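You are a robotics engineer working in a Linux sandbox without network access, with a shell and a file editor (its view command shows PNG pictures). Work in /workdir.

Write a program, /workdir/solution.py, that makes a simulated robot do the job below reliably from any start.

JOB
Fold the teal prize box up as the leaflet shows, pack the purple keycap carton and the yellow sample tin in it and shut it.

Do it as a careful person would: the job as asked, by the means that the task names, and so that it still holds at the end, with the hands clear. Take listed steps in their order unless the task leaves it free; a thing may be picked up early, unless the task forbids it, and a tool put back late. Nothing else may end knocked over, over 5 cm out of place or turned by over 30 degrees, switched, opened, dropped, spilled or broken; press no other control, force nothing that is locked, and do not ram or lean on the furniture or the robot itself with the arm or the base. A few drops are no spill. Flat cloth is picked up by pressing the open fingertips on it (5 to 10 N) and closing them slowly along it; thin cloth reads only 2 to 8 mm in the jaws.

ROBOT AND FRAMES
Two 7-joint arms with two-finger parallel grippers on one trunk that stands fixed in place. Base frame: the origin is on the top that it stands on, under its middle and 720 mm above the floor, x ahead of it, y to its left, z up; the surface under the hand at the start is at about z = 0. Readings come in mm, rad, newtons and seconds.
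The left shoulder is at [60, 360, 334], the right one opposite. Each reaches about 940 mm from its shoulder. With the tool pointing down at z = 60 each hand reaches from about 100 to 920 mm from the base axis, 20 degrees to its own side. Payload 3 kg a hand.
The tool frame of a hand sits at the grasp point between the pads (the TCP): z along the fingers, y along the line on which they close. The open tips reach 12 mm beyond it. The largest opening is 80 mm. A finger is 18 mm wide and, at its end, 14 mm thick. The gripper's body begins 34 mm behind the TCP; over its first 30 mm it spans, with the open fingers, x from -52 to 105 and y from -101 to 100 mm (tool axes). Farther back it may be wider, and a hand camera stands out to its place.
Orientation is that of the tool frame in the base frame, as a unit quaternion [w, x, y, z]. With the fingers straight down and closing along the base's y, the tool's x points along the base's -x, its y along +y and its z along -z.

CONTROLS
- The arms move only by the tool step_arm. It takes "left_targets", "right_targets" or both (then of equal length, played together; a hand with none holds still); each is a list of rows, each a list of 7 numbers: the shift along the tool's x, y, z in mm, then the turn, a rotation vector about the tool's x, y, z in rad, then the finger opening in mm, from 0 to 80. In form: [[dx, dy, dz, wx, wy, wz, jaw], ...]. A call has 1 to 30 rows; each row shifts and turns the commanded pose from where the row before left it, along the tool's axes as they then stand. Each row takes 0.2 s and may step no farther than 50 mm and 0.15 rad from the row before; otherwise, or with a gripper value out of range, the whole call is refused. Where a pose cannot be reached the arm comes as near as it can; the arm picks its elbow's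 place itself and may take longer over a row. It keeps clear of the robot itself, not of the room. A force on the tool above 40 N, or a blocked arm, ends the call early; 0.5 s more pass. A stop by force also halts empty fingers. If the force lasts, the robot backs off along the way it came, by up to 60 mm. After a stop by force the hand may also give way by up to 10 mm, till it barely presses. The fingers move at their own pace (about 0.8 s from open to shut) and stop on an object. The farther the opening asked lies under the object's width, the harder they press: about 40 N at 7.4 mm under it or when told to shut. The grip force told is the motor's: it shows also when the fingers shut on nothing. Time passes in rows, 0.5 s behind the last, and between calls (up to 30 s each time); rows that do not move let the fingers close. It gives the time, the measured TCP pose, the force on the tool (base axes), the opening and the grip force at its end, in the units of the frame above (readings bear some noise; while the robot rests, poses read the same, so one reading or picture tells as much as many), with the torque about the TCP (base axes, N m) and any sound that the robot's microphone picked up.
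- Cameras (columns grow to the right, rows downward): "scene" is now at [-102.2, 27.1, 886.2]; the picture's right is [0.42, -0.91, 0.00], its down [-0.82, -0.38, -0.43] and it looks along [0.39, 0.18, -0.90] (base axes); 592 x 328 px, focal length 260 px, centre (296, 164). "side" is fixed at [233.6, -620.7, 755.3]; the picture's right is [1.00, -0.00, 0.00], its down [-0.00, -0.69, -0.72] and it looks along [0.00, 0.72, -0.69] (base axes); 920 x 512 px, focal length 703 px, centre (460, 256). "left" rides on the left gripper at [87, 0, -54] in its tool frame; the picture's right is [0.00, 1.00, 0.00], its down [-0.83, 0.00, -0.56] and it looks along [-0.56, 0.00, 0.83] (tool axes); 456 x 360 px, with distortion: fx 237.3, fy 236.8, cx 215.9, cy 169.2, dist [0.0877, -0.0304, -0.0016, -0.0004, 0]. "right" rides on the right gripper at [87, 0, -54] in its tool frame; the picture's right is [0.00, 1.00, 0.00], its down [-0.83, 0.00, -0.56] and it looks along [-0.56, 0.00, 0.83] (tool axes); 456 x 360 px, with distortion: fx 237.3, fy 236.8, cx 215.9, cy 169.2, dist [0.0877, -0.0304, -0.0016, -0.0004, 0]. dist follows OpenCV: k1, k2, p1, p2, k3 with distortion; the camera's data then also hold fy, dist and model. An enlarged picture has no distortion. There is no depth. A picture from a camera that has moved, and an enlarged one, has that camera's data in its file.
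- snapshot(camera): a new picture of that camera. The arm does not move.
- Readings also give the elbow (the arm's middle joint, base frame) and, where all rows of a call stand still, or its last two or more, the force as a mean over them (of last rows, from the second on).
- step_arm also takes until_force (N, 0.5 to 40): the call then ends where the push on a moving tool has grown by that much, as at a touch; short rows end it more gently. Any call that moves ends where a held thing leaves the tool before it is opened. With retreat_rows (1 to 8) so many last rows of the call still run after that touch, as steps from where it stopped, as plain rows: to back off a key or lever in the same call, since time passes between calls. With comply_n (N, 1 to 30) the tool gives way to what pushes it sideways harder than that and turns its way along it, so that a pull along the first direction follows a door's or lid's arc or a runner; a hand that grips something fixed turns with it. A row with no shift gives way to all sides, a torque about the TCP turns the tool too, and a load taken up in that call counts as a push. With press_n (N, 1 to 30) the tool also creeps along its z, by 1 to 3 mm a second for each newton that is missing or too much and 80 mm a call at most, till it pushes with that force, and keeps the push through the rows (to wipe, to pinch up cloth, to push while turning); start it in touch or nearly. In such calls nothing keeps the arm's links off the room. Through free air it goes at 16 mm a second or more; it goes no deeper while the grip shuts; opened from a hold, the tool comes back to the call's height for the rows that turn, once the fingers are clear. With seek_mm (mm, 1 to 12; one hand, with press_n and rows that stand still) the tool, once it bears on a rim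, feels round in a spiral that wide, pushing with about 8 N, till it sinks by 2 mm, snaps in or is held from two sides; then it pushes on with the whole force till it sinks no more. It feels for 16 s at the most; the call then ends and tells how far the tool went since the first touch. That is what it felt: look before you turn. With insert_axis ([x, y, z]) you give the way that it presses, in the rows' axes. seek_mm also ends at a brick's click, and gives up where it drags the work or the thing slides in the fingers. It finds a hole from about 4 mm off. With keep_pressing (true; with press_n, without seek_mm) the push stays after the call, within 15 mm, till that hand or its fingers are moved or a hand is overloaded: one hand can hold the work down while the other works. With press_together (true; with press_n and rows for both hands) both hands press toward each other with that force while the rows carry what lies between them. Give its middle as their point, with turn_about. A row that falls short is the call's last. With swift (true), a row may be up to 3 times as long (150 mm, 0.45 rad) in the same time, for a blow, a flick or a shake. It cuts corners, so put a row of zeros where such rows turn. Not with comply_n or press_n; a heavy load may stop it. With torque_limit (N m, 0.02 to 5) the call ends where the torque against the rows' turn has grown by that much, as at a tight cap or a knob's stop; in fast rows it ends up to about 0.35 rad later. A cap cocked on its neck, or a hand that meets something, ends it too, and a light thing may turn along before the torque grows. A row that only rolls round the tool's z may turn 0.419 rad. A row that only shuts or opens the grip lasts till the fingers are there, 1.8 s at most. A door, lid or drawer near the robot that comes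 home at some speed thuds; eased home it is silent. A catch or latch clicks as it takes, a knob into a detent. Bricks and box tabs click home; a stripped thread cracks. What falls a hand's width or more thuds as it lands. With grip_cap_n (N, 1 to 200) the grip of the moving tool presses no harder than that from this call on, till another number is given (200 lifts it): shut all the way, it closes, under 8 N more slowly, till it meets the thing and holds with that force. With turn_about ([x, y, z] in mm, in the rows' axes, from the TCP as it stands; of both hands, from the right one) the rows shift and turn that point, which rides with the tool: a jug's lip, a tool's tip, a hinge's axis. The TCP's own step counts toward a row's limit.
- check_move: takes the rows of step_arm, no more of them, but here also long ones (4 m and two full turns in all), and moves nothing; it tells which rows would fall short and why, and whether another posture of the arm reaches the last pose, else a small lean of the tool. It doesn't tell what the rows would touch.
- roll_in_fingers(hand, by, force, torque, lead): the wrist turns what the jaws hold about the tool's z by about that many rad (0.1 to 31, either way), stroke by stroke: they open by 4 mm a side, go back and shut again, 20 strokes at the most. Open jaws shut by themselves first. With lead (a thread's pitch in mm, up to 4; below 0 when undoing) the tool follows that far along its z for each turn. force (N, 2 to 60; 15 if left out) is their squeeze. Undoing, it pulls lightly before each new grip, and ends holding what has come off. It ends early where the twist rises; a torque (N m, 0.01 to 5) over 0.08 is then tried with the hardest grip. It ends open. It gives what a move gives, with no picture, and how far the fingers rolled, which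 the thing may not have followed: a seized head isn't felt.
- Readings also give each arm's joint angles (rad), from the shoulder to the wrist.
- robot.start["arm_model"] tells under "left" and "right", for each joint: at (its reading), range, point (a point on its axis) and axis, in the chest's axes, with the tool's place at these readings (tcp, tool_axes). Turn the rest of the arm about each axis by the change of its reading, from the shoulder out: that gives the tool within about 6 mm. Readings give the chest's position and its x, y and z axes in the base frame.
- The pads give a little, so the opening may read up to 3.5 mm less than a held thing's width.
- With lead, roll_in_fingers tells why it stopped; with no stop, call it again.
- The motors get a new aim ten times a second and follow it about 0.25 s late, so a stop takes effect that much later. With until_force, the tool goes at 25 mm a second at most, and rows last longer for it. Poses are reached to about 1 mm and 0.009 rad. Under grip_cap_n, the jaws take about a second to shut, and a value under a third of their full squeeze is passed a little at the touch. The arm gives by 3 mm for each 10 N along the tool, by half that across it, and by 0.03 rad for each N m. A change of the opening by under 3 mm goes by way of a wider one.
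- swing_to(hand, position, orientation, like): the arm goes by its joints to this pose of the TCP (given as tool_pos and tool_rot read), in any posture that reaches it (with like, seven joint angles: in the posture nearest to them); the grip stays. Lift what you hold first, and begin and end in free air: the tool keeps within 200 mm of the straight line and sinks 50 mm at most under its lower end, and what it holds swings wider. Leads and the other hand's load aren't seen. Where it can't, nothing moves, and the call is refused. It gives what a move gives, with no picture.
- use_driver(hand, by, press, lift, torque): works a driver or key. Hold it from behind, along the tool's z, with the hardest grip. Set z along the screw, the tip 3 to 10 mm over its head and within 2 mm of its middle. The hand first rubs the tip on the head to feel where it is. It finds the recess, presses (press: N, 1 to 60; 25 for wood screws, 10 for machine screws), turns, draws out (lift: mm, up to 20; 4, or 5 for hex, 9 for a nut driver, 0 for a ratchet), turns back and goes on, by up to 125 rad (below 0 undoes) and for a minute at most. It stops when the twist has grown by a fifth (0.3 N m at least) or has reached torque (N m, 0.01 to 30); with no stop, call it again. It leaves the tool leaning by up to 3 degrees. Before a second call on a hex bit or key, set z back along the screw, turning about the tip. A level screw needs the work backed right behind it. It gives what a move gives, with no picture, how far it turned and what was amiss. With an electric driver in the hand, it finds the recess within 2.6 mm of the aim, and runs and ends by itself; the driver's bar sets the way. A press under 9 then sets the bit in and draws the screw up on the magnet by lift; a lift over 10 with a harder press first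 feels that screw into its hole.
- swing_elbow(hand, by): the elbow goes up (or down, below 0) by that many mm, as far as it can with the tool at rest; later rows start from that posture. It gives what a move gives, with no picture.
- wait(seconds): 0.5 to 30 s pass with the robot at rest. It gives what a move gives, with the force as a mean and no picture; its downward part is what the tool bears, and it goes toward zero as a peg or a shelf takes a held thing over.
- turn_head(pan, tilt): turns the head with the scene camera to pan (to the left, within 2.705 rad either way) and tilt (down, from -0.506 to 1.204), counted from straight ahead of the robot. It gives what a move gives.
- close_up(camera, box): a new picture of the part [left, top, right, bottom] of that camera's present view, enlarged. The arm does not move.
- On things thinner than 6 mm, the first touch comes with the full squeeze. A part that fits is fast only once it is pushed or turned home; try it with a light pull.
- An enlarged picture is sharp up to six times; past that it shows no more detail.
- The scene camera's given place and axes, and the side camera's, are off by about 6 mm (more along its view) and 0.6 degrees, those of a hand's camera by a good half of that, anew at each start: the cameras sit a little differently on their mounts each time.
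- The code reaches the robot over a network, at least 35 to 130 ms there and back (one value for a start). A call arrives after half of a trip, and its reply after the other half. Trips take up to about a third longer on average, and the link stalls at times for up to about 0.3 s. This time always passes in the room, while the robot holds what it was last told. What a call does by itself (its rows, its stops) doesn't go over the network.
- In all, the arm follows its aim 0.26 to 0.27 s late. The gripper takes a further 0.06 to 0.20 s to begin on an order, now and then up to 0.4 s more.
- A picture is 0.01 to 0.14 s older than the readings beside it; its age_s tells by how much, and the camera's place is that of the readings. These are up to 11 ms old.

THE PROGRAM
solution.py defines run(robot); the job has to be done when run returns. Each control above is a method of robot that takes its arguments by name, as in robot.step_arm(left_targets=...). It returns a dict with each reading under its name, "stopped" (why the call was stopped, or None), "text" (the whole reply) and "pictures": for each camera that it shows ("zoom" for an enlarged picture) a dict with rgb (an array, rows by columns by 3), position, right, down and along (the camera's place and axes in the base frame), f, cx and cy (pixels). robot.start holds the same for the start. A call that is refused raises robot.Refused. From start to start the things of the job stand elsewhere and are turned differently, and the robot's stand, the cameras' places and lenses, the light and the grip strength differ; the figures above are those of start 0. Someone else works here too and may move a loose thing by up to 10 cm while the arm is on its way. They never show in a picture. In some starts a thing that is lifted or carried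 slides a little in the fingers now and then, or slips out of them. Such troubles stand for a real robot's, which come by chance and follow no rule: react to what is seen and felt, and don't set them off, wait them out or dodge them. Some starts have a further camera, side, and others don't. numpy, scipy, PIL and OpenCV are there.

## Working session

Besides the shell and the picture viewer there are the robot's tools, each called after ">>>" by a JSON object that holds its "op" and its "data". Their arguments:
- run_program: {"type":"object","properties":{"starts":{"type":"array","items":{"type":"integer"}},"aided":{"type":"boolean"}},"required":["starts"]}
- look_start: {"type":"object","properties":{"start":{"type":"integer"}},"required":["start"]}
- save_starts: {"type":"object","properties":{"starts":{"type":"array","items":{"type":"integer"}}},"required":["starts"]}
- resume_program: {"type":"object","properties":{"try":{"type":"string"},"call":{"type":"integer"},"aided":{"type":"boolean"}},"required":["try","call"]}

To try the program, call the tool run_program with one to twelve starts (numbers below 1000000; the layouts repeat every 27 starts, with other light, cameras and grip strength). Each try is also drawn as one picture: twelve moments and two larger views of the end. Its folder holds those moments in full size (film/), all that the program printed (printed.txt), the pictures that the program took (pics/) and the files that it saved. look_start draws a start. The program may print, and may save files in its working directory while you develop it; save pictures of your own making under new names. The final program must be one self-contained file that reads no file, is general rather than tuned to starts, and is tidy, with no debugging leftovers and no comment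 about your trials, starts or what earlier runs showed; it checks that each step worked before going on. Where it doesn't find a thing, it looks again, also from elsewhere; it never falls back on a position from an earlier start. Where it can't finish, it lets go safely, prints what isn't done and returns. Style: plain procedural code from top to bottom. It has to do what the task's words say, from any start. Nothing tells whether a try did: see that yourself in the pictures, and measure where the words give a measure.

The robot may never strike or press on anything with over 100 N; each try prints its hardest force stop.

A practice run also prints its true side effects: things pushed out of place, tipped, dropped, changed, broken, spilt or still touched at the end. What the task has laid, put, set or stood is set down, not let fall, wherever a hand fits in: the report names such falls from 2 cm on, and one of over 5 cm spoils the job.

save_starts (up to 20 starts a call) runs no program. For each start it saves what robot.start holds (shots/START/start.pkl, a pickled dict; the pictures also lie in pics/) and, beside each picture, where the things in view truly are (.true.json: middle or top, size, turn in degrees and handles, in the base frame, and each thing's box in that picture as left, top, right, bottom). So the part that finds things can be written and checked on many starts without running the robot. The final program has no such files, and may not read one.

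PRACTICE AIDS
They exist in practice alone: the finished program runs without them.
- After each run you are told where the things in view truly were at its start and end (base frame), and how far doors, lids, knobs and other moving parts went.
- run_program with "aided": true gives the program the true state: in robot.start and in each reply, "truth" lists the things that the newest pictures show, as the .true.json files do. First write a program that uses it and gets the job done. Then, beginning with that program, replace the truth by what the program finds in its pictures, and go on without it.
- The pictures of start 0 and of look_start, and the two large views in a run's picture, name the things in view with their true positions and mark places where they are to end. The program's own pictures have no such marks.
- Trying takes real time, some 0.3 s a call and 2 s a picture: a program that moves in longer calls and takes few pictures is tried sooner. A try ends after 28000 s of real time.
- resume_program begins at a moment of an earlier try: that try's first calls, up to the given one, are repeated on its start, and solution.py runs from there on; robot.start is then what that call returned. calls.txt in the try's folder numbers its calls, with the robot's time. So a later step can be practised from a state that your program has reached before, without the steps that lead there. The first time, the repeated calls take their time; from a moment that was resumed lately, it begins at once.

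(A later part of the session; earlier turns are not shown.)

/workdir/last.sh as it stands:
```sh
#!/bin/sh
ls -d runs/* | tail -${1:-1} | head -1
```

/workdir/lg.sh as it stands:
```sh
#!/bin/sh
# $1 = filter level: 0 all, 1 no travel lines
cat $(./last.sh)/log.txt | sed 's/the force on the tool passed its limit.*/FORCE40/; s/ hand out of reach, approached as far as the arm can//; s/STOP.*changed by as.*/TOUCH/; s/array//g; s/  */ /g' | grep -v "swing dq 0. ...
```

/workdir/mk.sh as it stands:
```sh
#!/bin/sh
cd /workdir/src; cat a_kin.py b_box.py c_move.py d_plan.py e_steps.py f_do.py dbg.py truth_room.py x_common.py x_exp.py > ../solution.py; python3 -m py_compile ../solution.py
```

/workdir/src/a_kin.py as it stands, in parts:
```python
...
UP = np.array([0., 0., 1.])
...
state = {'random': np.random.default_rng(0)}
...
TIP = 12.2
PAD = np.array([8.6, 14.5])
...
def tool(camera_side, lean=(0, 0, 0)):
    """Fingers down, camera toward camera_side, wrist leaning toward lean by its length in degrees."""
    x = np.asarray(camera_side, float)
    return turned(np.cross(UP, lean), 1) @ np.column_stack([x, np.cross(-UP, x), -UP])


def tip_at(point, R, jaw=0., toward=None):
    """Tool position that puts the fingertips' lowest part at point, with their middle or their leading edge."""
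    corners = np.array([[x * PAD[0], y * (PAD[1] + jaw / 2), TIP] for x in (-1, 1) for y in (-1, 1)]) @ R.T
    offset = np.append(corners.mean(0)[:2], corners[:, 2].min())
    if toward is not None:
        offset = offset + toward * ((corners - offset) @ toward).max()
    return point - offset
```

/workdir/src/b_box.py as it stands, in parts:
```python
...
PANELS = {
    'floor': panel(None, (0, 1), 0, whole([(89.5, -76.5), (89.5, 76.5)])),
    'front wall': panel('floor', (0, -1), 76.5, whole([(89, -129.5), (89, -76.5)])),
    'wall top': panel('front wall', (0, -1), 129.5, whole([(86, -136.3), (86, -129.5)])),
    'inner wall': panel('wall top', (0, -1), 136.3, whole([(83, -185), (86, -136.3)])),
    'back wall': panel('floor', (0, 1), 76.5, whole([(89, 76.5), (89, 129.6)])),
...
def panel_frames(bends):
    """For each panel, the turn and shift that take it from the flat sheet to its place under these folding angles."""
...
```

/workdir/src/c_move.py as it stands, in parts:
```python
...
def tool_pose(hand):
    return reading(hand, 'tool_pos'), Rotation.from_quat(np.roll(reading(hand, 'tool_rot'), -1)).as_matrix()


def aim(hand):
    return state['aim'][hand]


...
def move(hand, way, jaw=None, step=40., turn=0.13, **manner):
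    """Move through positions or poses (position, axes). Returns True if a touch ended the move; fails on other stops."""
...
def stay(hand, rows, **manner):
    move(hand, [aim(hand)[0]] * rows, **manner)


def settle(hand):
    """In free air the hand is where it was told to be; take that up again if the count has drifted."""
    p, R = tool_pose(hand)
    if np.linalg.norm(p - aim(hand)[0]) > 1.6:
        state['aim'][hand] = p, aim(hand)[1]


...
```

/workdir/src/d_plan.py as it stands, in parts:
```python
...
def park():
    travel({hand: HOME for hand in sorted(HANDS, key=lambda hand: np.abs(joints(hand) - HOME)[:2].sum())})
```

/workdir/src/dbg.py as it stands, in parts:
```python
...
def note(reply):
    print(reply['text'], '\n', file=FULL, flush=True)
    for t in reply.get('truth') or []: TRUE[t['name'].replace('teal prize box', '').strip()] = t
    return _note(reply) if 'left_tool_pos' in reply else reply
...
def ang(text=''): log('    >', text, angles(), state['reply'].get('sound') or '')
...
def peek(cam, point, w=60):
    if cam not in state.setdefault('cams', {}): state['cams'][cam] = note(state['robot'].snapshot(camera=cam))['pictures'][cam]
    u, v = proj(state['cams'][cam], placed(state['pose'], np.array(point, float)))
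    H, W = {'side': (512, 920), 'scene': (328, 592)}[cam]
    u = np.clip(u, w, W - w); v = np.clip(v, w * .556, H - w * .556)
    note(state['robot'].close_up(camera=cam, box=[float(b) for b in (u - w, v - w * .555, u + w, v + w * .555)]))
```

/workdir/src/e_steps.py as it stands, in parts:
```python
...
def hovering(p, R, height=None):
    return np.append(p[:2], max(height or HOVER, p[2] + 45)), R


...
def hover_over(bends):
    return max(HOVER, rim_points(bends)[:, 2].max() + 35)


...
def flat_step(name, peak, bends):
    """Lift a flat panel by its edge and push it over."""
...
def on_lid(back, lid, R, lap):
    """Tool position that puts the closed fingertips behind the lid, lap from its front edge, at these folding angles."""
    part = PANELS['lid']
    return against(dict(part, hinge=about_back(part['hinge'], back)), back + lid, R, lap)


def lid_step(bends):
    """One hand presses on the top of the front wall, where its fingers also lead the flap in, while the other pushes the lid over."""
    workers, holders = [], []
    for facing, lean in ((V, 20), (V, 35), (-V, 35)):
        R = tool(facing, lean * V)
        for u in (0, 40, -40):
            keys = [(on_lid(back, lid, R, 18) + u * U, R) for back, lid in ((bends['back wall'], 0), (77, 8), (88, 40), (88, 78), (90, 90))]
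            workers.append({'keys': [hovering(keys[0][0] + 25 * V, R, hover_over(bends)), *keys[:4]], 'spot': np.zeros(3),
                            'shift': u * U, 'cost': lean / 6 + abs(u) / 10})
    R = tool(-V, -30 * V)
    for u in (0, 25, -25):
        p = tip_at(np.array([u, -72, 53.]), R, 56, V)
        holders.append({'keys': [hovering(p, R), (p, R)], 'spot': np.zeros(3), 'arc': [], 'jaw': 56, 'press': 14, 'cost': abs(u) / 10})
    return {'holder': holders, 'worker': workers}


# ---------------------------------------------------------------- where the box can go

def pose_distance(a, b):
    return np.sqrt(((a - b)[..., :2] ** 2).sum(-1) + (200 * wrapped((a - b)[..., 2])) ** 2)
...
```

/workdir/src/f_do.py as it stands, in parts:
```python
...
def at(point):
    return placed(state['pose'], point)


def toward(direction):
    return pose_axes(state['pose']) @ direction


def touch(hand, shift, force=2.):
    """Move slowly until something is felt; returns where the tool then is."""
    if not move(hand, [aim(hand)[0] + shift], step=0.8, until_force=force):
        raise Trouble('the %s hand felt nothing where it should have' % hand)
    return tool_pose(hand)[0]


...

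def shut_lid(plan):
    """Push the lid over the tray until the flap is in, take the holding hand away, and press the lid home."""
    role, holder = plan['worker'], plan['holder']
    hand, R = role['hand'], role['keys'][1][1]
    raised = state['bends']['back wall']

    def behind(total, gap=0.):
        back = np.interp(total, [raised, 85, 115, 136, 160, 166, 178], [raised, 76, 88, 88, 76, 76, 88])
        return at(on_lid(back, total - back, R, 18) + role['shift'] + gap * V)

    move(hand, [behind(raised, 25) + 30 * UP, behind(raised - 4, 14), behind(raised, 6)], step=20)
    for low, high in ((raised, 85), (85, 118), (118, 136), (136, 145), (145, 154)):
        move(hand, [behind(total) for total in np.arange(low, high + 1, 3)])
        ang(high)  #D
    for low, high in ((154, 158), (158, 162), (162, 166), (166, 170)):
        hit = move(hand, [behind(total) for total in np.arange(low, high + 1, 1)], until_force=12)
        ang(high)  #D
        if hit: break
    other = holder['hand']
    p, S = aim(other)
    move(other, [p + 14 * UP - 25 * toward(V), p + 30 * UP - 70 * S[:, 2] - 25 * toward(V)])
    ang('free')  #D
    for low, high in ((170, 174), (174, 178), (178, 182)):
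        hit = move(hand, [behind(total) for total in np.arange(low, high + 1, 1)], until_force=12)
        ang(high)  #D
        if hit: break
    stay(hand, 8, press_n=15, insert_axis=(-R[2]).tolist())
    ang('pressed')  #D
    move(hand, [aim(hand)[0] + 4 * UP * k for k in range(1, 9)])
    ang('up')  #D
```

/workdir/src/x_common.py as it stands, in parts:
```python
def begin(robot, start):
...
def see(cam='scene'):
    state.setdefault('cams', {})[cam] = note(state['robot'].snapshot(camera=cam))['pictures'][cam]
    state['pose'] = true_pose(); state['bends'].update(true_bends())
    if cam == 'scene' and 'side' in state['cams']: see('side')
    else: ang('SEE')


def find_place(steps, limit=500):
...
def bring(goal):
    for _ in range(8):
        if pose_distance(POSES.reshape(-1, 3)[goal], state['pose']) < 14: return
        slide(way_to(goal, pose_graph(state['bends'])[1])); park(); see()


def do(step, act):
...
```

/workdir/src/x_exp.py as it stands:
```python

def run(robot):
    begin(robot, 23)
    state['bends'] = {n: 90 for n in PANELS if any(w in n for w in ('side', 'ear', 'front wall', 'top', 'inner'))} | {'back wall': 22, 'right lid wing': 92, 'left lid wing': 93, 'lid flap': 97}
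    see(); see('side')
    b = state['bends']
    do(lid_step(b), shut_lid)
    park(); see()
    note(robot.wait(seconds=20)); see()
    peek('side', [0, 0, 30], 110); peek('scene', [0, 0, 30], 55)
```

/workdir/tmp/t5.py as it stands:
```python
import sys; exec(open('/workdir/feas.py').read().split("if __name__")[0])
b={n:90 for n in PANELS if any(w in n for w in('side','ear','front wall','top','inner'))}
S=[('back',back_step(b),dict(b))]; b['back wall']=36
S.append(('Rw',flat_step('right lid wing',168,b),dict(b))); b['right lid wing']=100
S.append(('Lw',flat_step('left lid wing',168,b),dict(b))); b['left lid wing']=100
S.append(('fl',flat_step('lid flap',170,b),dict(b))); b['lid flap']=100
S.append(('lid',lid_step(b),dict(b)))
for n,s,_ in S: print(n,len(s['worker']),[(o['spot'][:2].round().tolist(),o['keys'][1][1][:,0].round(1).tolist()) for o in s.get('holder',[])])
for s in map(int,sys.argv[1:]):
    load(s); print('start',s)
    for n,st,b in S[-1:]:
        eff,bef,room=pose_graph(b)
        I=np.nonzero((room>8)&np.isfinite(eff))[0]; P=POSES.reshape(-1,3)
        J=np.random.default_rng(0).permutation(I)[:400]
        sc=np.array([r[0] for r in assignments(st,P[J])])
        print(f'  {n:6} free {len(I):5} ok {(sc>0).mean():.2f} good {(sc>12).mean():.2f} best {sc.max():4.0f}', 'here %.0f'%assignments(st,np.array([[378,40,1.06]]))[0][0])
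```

```bash
cd /workdir && python3 - <<'EOF'
p='src/f_do.py'; s=open(p).read()
a=s.index("def shut_lid")
s=s[:a]+'''def shut_lid(plan):
    """Push the lid over the tray, thumb the flap in if it lands on the front wall, and press the lid home."""
    role, holder = plan['worker'], plan['holder']
    hand, R = role['hand'], role['keys'][1][1]
    other, (rest, S) = holder['hand'], aim(holder['hand'])
    raised, inward = state['bends']['back wall'], toward(V)
    down = (-R[2]).tolist()

    def behind(total, gap=0.):
        back = np.interp(total, [raised, 85, 115], [raised, 77, 89])
        return at(on_lid(back, total - back, R, 18) + role['shift'] + gap * V)

    def sweep(start, end):
        return [behind(total) for total in np.linspace(start, end, int((end - start) / 3) + 2)]

    move(hand, [behind(raised, 25) + 30 * UP, behind(raised - 4, 14), behind(raised, 6)], step=20)
    move(hand, sweep(raised, 154))
    ang(154)  #D
    landed = move(hand, sweep(154, 170), step=1.5, until_force=6)
    ang(landed)  #D
    if landed:
        stay(hand, 3, press_n=6, insert_axis=down, keep_pressing=True)
    move(other, [rest + 14 * UP - 8 * inward] * 2)
    if landed:
        settle(other)
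        move(other, [rest + 5 * UP - 6 * inward] * 2)
        ang('thumb')  #D
        move(other, [rest + 5 * UP + 12 * inward], step=1.5, until_force=14)
        ang('thumbed')  #D
    move(other, [rest + 14 * UP - 25 * inward, rest + 30 * UP - 25 * inward - 60 * S[:, 2]])
    ang('free')  #D
    state['aim'][hand] = tool_pose(hand)[0], aim(hand)[1]
    move(hand, sweep(171, 183), step=1.5, until_force=12)
    ang('down')  #D
    stay(hand, 15, press_n=20, insert_axis=down)
    ang('pressed')  #D
    for k in range(3):
        move(hand, [aim(hand)[0] + 4 * UP * k for k in range(1, 4)])
        ang('up')  #D
'''
open(p,'w').write(s)
EOF
./mk.sh
```

```text
(no output)
```

>>> {"op": "resume_program", "data": {"try": "047_start23", "call": 681, "aided": true}}

```text
start 23: the program ran to its end; ended at 1451 s after 41 calls; force stops 0; side effects: none; picture: runs/051_start23/film.png
truly, at the start (base frame, mm): teal prize box middle [121.0, 161.0, 2.0], turned -83.0 degrees; purple keycap carton middle [94.0, 625.0, 16.0], turned -34.0 degrees; teal prize box inside top [122.0, 161.0, 3.0], turned -83.0 degrees; yellow sample tin middle [162.0, 579.0, 16.0], turned -34.0 degrees; prizes board middle [121.0, 593.0, 4.0], turned -34.0 degrees; leaflet middle [648.0, 267.0, 133.0], turned -90.0 degrees; teal prize box right lid wing middle [336.0, 80.0, 2.0], turned to 0.0 degrees (shut 90.0, open 0.0); teal prize box lid flap middle [413.0, 195.0, 2.0], turned to -0.0 degrees (shut 90.0, open 0.0); orange t-shirt middle [358.0, 668.0, 28.0]; teal t-shirt middle [606.0, -289.0, 28.0]; teal prize box lid middle [321.0, 184.0, 2.0], turned to -0.0 degrees (shut 90.0, open 0.0); folded purple t-shirt middle [370.0, -281.0, 31.0], turned -89.0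 degrees; teal prize box right back ear middle [236.0, 57.0, 2.0], turned to 0.0 degrees (shut 90.0, open 0.0); folded purple t-shirt middle [364.0, -276.0, 10.0], turned -91.0 degrees
truly, at the end (base frame, mm): teal prize box middle [402.0, 41.0, 2.0], turned -10.0 degrees; purple keycap carton middle [367.0, 47.0, 12.0], turned 170.0 degrees; teal prize box inside top [402.0, 43.0, 3.0], turned -10.0 degrees; yellow sample tin middle [434.0, 33.0, 12.0], turned 170.0 degrees; orange t-shirt middle [358.0, 668.0, 28.0]
truly, parts that move: teal prize box right lid wing turns from 90 (shut) to 0 (open) degrees: 0 at the start, 0 to 92.1 on the way, 92 at the end; teal prize box lid flap turns from 90 (shut) to 0 (open) degrees: -0 at the start, -0 to 106.8 on the way, 96.8 at the end; teal prize box lid turns from 90 (shut) to 0 (open) degrees: -0 at the start, -0.8 to 92.4 on the way, 54.4 at the end; teal prize box right back ear turns from 90 (shut) to 0 (open) degrees: 0 at the start, 0 to 90 on the way, 86.8 at the end; teal prize box left lid wing turns from 90 (shut) to 0 (open) degrees: 93.3 at the start, 93.1 to 93.3 on the way, 93.1 at the end; teal prize box back wall turns from 90 (shut) to 0 (open) degrees: 22.8 at the start, 22.8 to 90.5 on the way, 50.1 at the end; teal prize box left back ear turns from 90 (shut) to 0 (open) degrees: 83.3 at the start, 83.3 to 90 on the way, 86.8 at the end; teal prize box left side turns from 90 (shut) to 0 (open) degrees: 89.5 at the start, 89.2 to 89.6 on the way, 89.5 at the end
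```

```bash
cd /workdir; ./lg.sh 0 220 | sed 's/FW=[0-9]* IW=[0-9]* //; s/LFE=[0-9]* //; s/RFE=[0-9]* //; s/WT=[0-9]* //; s/LBE=[0-9]* //; s/RBE=[0-9]* //' | tail -n +10; ls $(./last.sh)/pics | grep png | tr '\n' ' '
```

```text
 t1378 r [ -0. -85.1 64.5] e [-0. 0.5 0. ] F [-3.4 1.6 14.8] j 55.9 
 t1380 l [ 0.8 269.6 64.6] e [0.8 0.9 0.7] F [0. 1. 0.3] j 0.3 
 t1387 l [ 0.5 59.2 178.9] e [ 0.5 0.1 -0.7] F [-0. 0.6 0.7] j 0.3 
 t1391 l [ 0.6 -18.6 117.3] e [ 0.6 0.6 -1. ] F [-1. 0.6 0. ] j 0.3 
 > 154 BW=90 LLW=93 LS=89 L=64 LF=97 RLW=92 RS=89 @[[402, 40, 2], -10, 0] 
 t1394 l [ 0.8 -24.6 103.9] e [ 0.8 1. -0.4] F [-0.4 0.5 0.4] j 0.3 TOUCH
 > True BW=90 LLW=93 LS=89 L=72 LF=97 RLW=92 RS=89 @[[402, 40, 2], -10, 0] 
 t1396 l [ 0.8 -24.6 103.6] e [0.8 1. 0. ] F [-1.7 0.5 6.2] j 0.3 
 t1397 r [ -1. -93.6 74.2] e [-1. -0. -4.3] F [-0. -0.3 0. ] j 55.7 
 t1398 r [ 1.2 -91.5 70.3] e [1.2 0.1 0.8] F [-0.5 0. -0.4] j 55.7 
 > thumb BW=90 LLW=93 LS=89 L=72 LF=96 RLW=92 RS=89 @[[402, 40, 2], -10, 0] 
 t1401 r [ 0.8 -73.6 69.8] e [ 0.8 -0. 0.3] F [ 0.3 -1.5 0.5] j 56.0 
 > thumbed BW=90 LLW=93 LS=89 L=76 LF=107 RLW=92 RS=89 @[[402, 43, 2], -10, 0] 
 t1402 r [ 0.4 -140.4 144.4] e [ 0.4 0.2 -2.1] F [0.8 0.5 0.3] j 55.7 
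 > free BW=90 LLW=93 LS=89 L=80 LF=97 RLW=92 RS=89 @[[402, 43, 2], -10, 0] 
 t1408 l [ 0.1 -34.1 65.9] e [ 0.1 -0. 0.7] F [-1.9 0.9 10.8] j 0.3 
 > down BW=90 LLW=93 LS=90 L=92 LF=97 RLW=92 RS=90 @[[402, 42, 2], -10, 0] 
 t1411 l [ 0.5 -33.9 65.4] e [0.5 0.2 0. ] F [-4.2 1.4 19.9] j 0.3 
 > pressed BW=90 LLW=93 LS=90 L=92 LF=97 RLW=92 RS=90 @[[402, 42, 1], -10, 0] 
 t1412 l [ -0.1 -35.2 70.6] e [-0.1 -1.2 -6.8] F [-0. 0.7 0.5] j 0.3 
 > up BW=90 LLW=93 LS=90 L=90 LF=97 RLW=92 RS=90 @[[402, 42, 2], -10, 0] 
 t1414 l [ 0.9 -34.4 84.1] e [ 0.9 -0.3 -5.3] F [0.4 0.6 1.3] j 0.3 
 > up BW=88 LLW=93 LS=90 L=85 LF=97 RLW=92 RS=90 @[[402, 42, 2], -10, 0] 
 t1415 l [ 1.1 -35.2 96.5] e [ 1.1 -1.1 -4.9] F [0.6 0. 0.7] j 0.3 
 > up BW=87 LLW=93 LS=90 L=81 LF=97 RLW=92 RS=90 @[[402, 42, 2], -10, 0] 
 t1416 l [ 0.7 -35.9 142.2] e [ 0.7 -1.8 -5.7] F [0. 0.5 0.2] j 0.3 
 t1417 l [ -0.5 -33.7 147.1] e [-0.5 0.4 -0.8] F [-0.1 -0.3 0.8] j 0.3 
 t1418 r [ 1.4 -138.8 175.6] e [ 1.4 1.8 -0.9] F [-0.5 0.4 0.2] j 55.7 
 > SEE BW=50 LLW=93 LS=90 L=54 LF=97 RLW=92 RS=90 @[[402, 41, 2], -10, 0] 
 > SEE BW=50 LLW=93 LS=90 L=54 LF=97 RLW=92 RS=90 @[[402, 41, 2], -10, 0] 
755_side.png 756_scene.png 757_side.png 790_scene.png 791_side.png 793_scene.png 794_side.png 795_zoom.png 796_zoom.png 
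```

```bash
cd /workdir
python3 - <<'EOF'
p='src/e_steps.py'; s=open(p).read()
a=s.index("def lid_step"); b=s.index("\n\n# ---------------------------------------------------------------- where the box can go")
s=s[:a]+'''def on_flap(lid, flap, R):
    """Tool position that puts the fingertips' upper edge on the outside of the flap, halfway down."""
    F, t = panel_frames({'back wall': 90, 'lid': lid, 'lid flap': flap})['lid flap']
    return F @ [0, 294.7, 0] + t - TIP * R[:, 2] + PAD[0] * R[:, 0]


def lid_step(bends):
    """One hand holds the front wall down while the other pushes the lid over. Then they change parts for the flap."""
    workers, holders = [], []
    for facing, lean in ((V, 22), (V, 35), (-V, 35)):
        R = tool(facing, lean * V)
        keys = [(on_lid(back, lid, R, 18), R) for back, lid in ((bends['back wall'], 0), (77, 8), (89, 60))]
        backing = tip_at(np.array([0, 78.5, 40 - lean / 3]), R, toward=-V)
        workers.append({'keys': [hovering(keys[0][0] + 25 * V, R, hover_over(bends)), *keys, (backing, R)], 'spot': np.zeros(3),
                        'cost': lean / 6})
    R = tool(-V, -36 * V)
    for u in (0, 22, -22):
        p = tip_at(np.array([u, -66, 55.]), R, 56, V)
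        holders.append({'keys': [hovering(p, R), (p, R), (on_flap(60, 55, R) + u * U, R)], 'spot': np.zeros(3), 'arc': [], 'jaw': 56,
                        'press': 14, 'cost': abs(u) / 10})
    return {'holder': holders, 'worker': workers}
'''+s[b:]
open(p,'w').write(s)
p='src/f_do.py'; s=open(p).read()
a=s.index("def shut_lid")
s=s[:a]+'''def shut_lid(plan):
    """Push the lid over from behind, back the box up, steer the flap in from the front, and press the lid home."""
    rear, front = plan['worker']['hand'], plan['holder']['hand']
    backing, R = plan['worker']['keys'][-1]
    holding, S = plan['holder']['keys'][1]
    raised, flap, across = state['bends']['back wall'], state['bends']['lid flap'], holding[0] * U

    def behind(total, gap=0.):
        back = np.interp(total, [raised, 85, 115, 134, 150], [raised, 77, 89, 89, 86])
        return at(on_lid(back, total - back, R, 18) + gap * V)

    def thumb(lid, flap):
        return at(on_flap(lid, flap, S) + across)

    move(rear, [behind(raised, 25) + 30 * UP, behind(raised - 4, 14), behind(raised, 6)], step=20)
    move(rear, [behind(total) for total in np.linspace(raised, 135, 29)])
    ang(135)  #D
    move(front, [at(holding + [0, -14, 9]), at(holding + [0, -55, 12]), at(holding + [0, -55, 65])])
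    settle(front)
    ang('off')  #D
    move(rear, [behind(total) for total in np.linspace(135, 150, 8)])
    ang(150)  #D
    move(front, [thumb(60, flap) - depth * toward(S[:, 2]) for depth in (22, 12, 6, 3, 0)] + [thumb(61, flap + 4), thumb(62, flap + 8)])
    ang('taken')  #D
    move(rear, [behind(150, 25) + 8 * UP, at(backing + [0, 25, 50]), at(backing + 16 * V), at(backing + 5 * V), at(backing)])
    ang('backed')  #D
    for k in range(3):
        move(front, [thumb(lid, angle) for lid, angle in np.linspace((62, flap + 8), (68, 108), 16)[5 * k + 1:5 * k + 6]])
        ang('bent')  #D
    move(front, [thumb(lid, angle) for lid, angle in np.linspace((68, 108), (73, 106), 6)])
    ang('entering')  #D
    move(front, [thumb(77, 101)], step=1.5, until_force=12)
    ang('in')  #D
    move(front, [aim(front)[0] + toward(np.array(shift, float)) for shift in ((0, -6, 1), (0, -20, 5), (0, -20, 45))])
    ang('let go')  #D
    top = at(tip_at(across + [0, -42, 57], S))
    move(front, [top + 40 * UP, top + 32 * UP])
    move(front, [top + 12 * UP], step=3)
    ang('half')  #D
    touch(front, -22 * UP, 16)
    ang('down')  #D
    stay(front, 15, press_n=15, insert_axis=(-S[2]).tolist())
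    ang('pressed')  #D
    move(front, [aim(front)[0] + 15 * UP, aim(front)[0] + 50 * UP])
    ang('up')  #D
    move(rear, [aim(rear)[0] + toward(V) * shift for shift in (3, 8, 25)])
    ang('clear')  #D
'''
open(p,'w').write(s)
open('src/x_exp.py','w').write('''

def run(robot):
    begin(robot, 23)
    state['bends'] = {n: 90 for n in PANELS if any(w in n for w in ('side', 'ear', 'front wall', 'top', 'inner'))} | {'back wall': 22, 'right lid wing': 92, 'left lid wing': 93}
    see(); see('side')
    b = state['bends']
    do(flat_step('lid flap', 108, b), fold_flat)
    park(); see()
    bring(find_place([lid_step(b)])); see()
    do(lid_step(b), shut_lid)
    park(); see()
    note(robot.wait(seconds=30)); see()
    peek('side', [0, 0, 30], 110); peek('scene', [0, 0, 30], 55)
''')
EOF
./mk.sh; sed -i "s/b\['lid flap'\]=100/b['lid flap']=55/" tmp/t5.py; python3 tmp/t5.py 23 24 | tail -4; grep -n snapshot runs/046*/calls.txt | tail -5
```

```text
start 23
  lid    free  6111 ok 0.21 good 0.13 best   19 here -99
start 24
  lid    free  4235 ok 0.19 good 0.14 best   19 here -99
566:566 1155.4 s snapshot
578:578 1182.2 s snapshot
579:579 1182.3 s snapshot
613:613 1251.5 s snapshot
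614:614 1251.6 s snapshot
```

>>> {"op": "resume_program", "data": {"try": "046_start23", "call": 579, "aided": true}}

```text
start 23: the program crashed; ended at 1330 s after 79 calls; force stops 3, the hardest at 40 N; side effects: prize box lid is still touched; picture: runs/052_start23/film.png
truly, at the start (base frame, mm): teal prize box middle [121.0, 161.0, 2.0], turned -83.0 degrees; purple keycap carton middle [94.0, 625.0, 16.0], turned -34.0 degrees; teal prize box inside top [122.0, 161.0, 3.0], turned -83.0 degrees; yellow sample tin middle [162.0, 579.0, 16.0], turned -34.0 degrees; prizes board middle [121.0, 593.0, 4.0], turned -34.0 degrees; leaflet middle [648.0, 267.0, 133.0], turned -90.0 degrees; teal prize box right lid wing middle [336.0, 80.0, 2.0], turned to 0.0 degrees (shut 90.0, open 0.0); teal prize box lid flap middle [413.0, 195.0, 2.0], turned to -0.0 degrees (shut 90.0, open 0.0); orange t-shirt middle [358.0, 668.0, 28.0]; teal t-shirt middle [606.0, -289.0, 28.0]; teal prize box lid middle [321.0, 184.0, 2.0], turned to -0.0 degrees (shut 90.0, open 0.0); folded purple t-shirt middle [370.0, -281.0, 31.0], turned -89.0 degrees; teal prize box right back ear middle [236.0, 57.0, 2.0], turned to 0.0 degrees (shut 90.0, open 0.0); folded purple t-shirt middle [364.0, -276.0, 10.0], turned -91.0 degrees
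truly, at the end (base frame, mm): teal prize box middle [352.0, 64.0, 2.0], turned -10.0 degrees; purple keycap carton middle [94.0, 625.0, 16.0], turned -34.0 degrees; teal prize box inside top [353.0, 65.0, 3.0], turned -10.0 degrees; yellow sample tin middle [162.0, 579.0, 16.0], turned -34.0 degrees; teal prize box back wall middle [368.0, 155.0, 23.0], turned to 52.6 degrees (shut 90.0, open 0.0); teal prize box wall top middle [340.0, -9.0, 55.0], turned to 90.0 degrees (shut 90.0, open 0.0); teal prize box inner wall middle [340.0, -5.0, 28.0], turned to 89.2 degrees (shut 90.0, open 0.0); teal prize box front wall middle [339.0, -12.0, 28.0], turned to 89.5 degrees (shut 90.0, open 0.0); teal prize box lid middle [371.0, 172.0, 115.0], turned to 36.3 degrees (shut 90.0, open 0.0); teal prize box right back ear middle [425.0, 127.0, 28.0], turned to 86.8 degrees (shut 90.0, open 0.0); teal prize box left back ear middle [306.0, 148.0, 28.0], turned to 86.8 degrees (shut 90.0, open 0.0); teal prize box right side middle [441.0, 48.0, 28.0], turned to 89.2 degrees (shut 90.0, open 0.0); teal prize box left side middle [264.0, 79.0, 28.0], turned to 89.2 degrees (shut 90.0, open 0.0); teal prize box right lid wing middle [451.0, 138.0, 119.0], turned to 92.1 degrees (shut 90.0, open 0.0); teal prize box left lid wing middle [268.0, 190.0, 119.0], turned to 0.3 degrees (shut 90.0, open 0.0); teal prize box lid flap middle [368.0, 155.0, 197.0], turned to 62.0 degrees (shut 90.0, open 0.0)
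truly, parts that move: teal prize box right lid wing turns from 90 (shut) to 0 (open) degrees: 0 at the start, 0 to 92.2 on the way, 92.1 at the end; teal prize box lid flap turns from 90 (shut) to 0 (open) degrees: -0 at the start, -0 to 106.9 on the way, 62 at the end; teal prize box lid turns from 90 (shut) to 0 (open) degrees: -0 at the start, -1.2 to 68.3 on the way, 36.3 at the end; teal prize box right back ear turns from 90 (shut) to 0 (open) degrees: 0 at the start, 0 to 90 on the way, 86.8 at the end; teal prize box left side turns from 90 (shut) to 0 (open) degrees: 89.6 at the start, 89.2 to 89.6 on the way, 89.2 at the end; teal prize box wall top turns from 90 (shut) to 0 (open) degrees: 90.1 at the start, 90 to 90.1 on the way, 90 at the end; teal prize box front wall turns from 90 (shut) to 0 (open) degrees: 89.5 at the start, 89.5 to 89.5 on the way, 89.5 at the end; teal prize box inner wall turns from 90 (shut) to 0 (open) degrees: 89.1 at the start, 89.1 to 89.2 on the way, 89.2 at the end
Traceback (most recent call last):
  File "solution.py", line 1271, in run
    do(lid_step(b), shut_lid)
    ~~^^^^^^^^^^^^^^^^^^^^^^^
  File "solution.py", line 1230, in do
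    act(plan); leave_places(plan); state['pose'] = true_pose(); state['bends'].update(true_bends())
    ~~~^^^^^^
  File "solution.py", line 1106, in shut_lid
    touch(front, -22 * UP, 16)
    ~~~~~^^^^^^^^^^^^^^^^^^^^^
  File "solution.py", line 814, in touch
    raise Trouble('the %s hand felt nothing where it should have' % hand)
<run_path>.Trouble: the right hand felt nothing where it should have
```

```bash
cd /workdir; ./lg.sh 1 220 | sed 's/FW=[0-9]* IW=[0-9]* //; s/LFE=[0-9]* //; s/RFE=[0-9]* //; s/WT=[0-9]* //; s/LBE=[0-9]* //; s/RBE=[0-9]* //; s/LS=[0-9]* //; s/RS=[0-9]* //' | tail -n +12; ls $(./last.sh)/pics | grep png | tr '\n' ' '
```

```text
 > rest BW=23 LF=18 RLW=92 @[[181, -38, 31], -40, 23] 
 t1224 l [ 1.8 302.8 35.3] e [1.8 1.4 0.4] F [-0.1 4.1 1.7] j 0.0 
 > 70 BW=23 LF=64 RLW=92 @[[181, -38, 31], -40, 23] 
 t1226 l [ 2.4 281.7 37.6] e [2.4 0.5 0.2] F [-0.8 3.4 1.5] j 0.0 
 > peak BW=23 LF=104 RLW=92 @[[181, -38, 31], -40, 23] 
 > done BW=23 LF=59 RLW=92 @[[181, -38, 31], -40, 23] 
 > SEE BW=23 L=-1 LF=59 RLW=92 @[[176, -43, 2], -40, 0] 
PLACE [360. 100. -10.] 19.083333333333332 292.32485823474326 109
SLIDE left right side 10 [360. 100. -10.]
 t1256 l swing dq 0.11 e [-0.4 0. -0.3] 
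 > pinched BW=23 L=-1 LF=59 RLW=92 @[[175, -42, 2], -40, 0] 
 > let go BW=23 L=-1 LF=59 RLW=92 @[[360, 100, 2], -10, 0] 
 t1274 l swing dq 0.28 e [-0.2 0.3 -0.3] 
 > SEE BW=23 L=-1 LF=59 RLW=92 @[[360, 100, 2], -10, 0] 
 > SEE BW=23 L=-1 LF=59 RLW=92 @[[360, 100, 2], -10, 0] 
PLAN shut_lid 19 {'holder': ('right', ([0., 0., 0.]), ([ 0. , -0.8, -0.6]), ([ 0. , 0.6, -0.8])), 'worker': ('left', ([0., 0., 0.]), ([ 0. , 0.8, -0.6]), ([ 0. , -0.6, -0.8]))}
 t1294 r [ 0.2 -80.4 68. ] e [ 0.2 -0.3 0. ] F [-1.3 -2.3 14.1] j 55.5 
 > 135 BW=90 L=44 LF=58 RLW=92 @[[360, 100, 2], -10, 0] 
 > off BW=90 L=44 LF=58 RLW=92 @[[360, 98, 2], -10, 0] 
 > 150 BW=90 L=57 LF=58 RLW=92 @[[359, 95, 2], -10, 0] 
 > taken BW=90 L=60 LF=72 RLW=92 @[[360, 103, 2], -10, 0] 
 > backed BW=90 L=57 LF=81 RLW=92 @[[359, 100, 1], -10, 0] 
 > bent BW=90 L=59 LF=90 RLW=92 @[[358, 99, 2], -10, 0] 
 > bent BW=90 L=62 LF=98 RLW=92 @[[358, 99, 2], -10, 0] 
 t1315 r [ -0.7 -73.2 91. ] e [-0.7 0.1 -0.2] F [ 0.5 -2.1 1. ] j 55.6 
 > bent BW=89 L=64 LF=107 RLW=92 @[[358, 99, 2], -10, 0] 
 t1317 r [ 0.1 -75.8 79.2] e [ 0.1 0.5 -0.1] F [ 0.4 -2.2 1.1] j 55.6 
 > entering BW=89 L=68 LF=106 RLW=92 @[[359, 99, 2], -10, 0] 
 > in BW=54 L=36 LF=62 RLW=92 @[[353, 66, 2], -10, 0] 
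 > let go BW=54 L=36 LF=62 RLW=92 @[[353, 65, 2], -10, 0] 
 > half BW=53 L=36 LF=62 RLW=92 @[[352, 64, 2], -10, 0] 
648_side.png 649_scene.png 650_side.png 685_scene.png 686_side.png 700_scene.png 701_side.png 702_scene.png 703_side.png 
```

```bash
cd /workdir && ls && cat mk.sh lg.sh && wc -l src/*
```

```text
__pycache__
arm.py
exp.py
feas.py
feas1.py
geo.py
k2.py
kin.py
last.sh
lg.sh
lib0.py
maps.py
mk.sh
mont.py
ov.py
pics
pr.py
pr2.py
prim.py
runs
shots
solution.py
src
start0
t.py
tmp
#!/bin/sh
cd /workdir/src; cat a_kin.py b_box.py c_move.py d_plan.py e_steps.py f_do.py dbg.py truth_room.py x_common.py x_exp.py > ../solution.py; python3 -m py_compile ../solution.py
#!/bin/sh
# $1 = filter level: 0 all, 1 no travel lines
cat $(./last.sh)/log.txt | sed 's/the force on the tool passed its limit.*/FORCE40/; s/ hand out of reach, approached as far as the arm can//; s/STOP.*changed by as.*/TOUCH/; s/array//g; s/  */ /g' | grep -v "swing dq 0.0" | if [ "$1" = 1 ]; then grep -Ev '^ t[0-9]+ . \[.*F \[ ?-?[01]\.[0-9]? +-?[01]\.[0-9]? +-?[01]\.[0-9]? ?\] j [0-9.]+ *(TOUCH)?$' ; else cat; fi | cut -c1-${2:-170}
  131 src/a_kin.py
   69 src/b_box.py
  113 src/c_move.py
  208 src/d_plan.py
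   39 src/dbg.py
  277 src/e_steps.py
  315 src/f_do.py
   23 src/truth_room.py
   85 src/x_common.py
   14 src/x_exp.py
 1274 total
```

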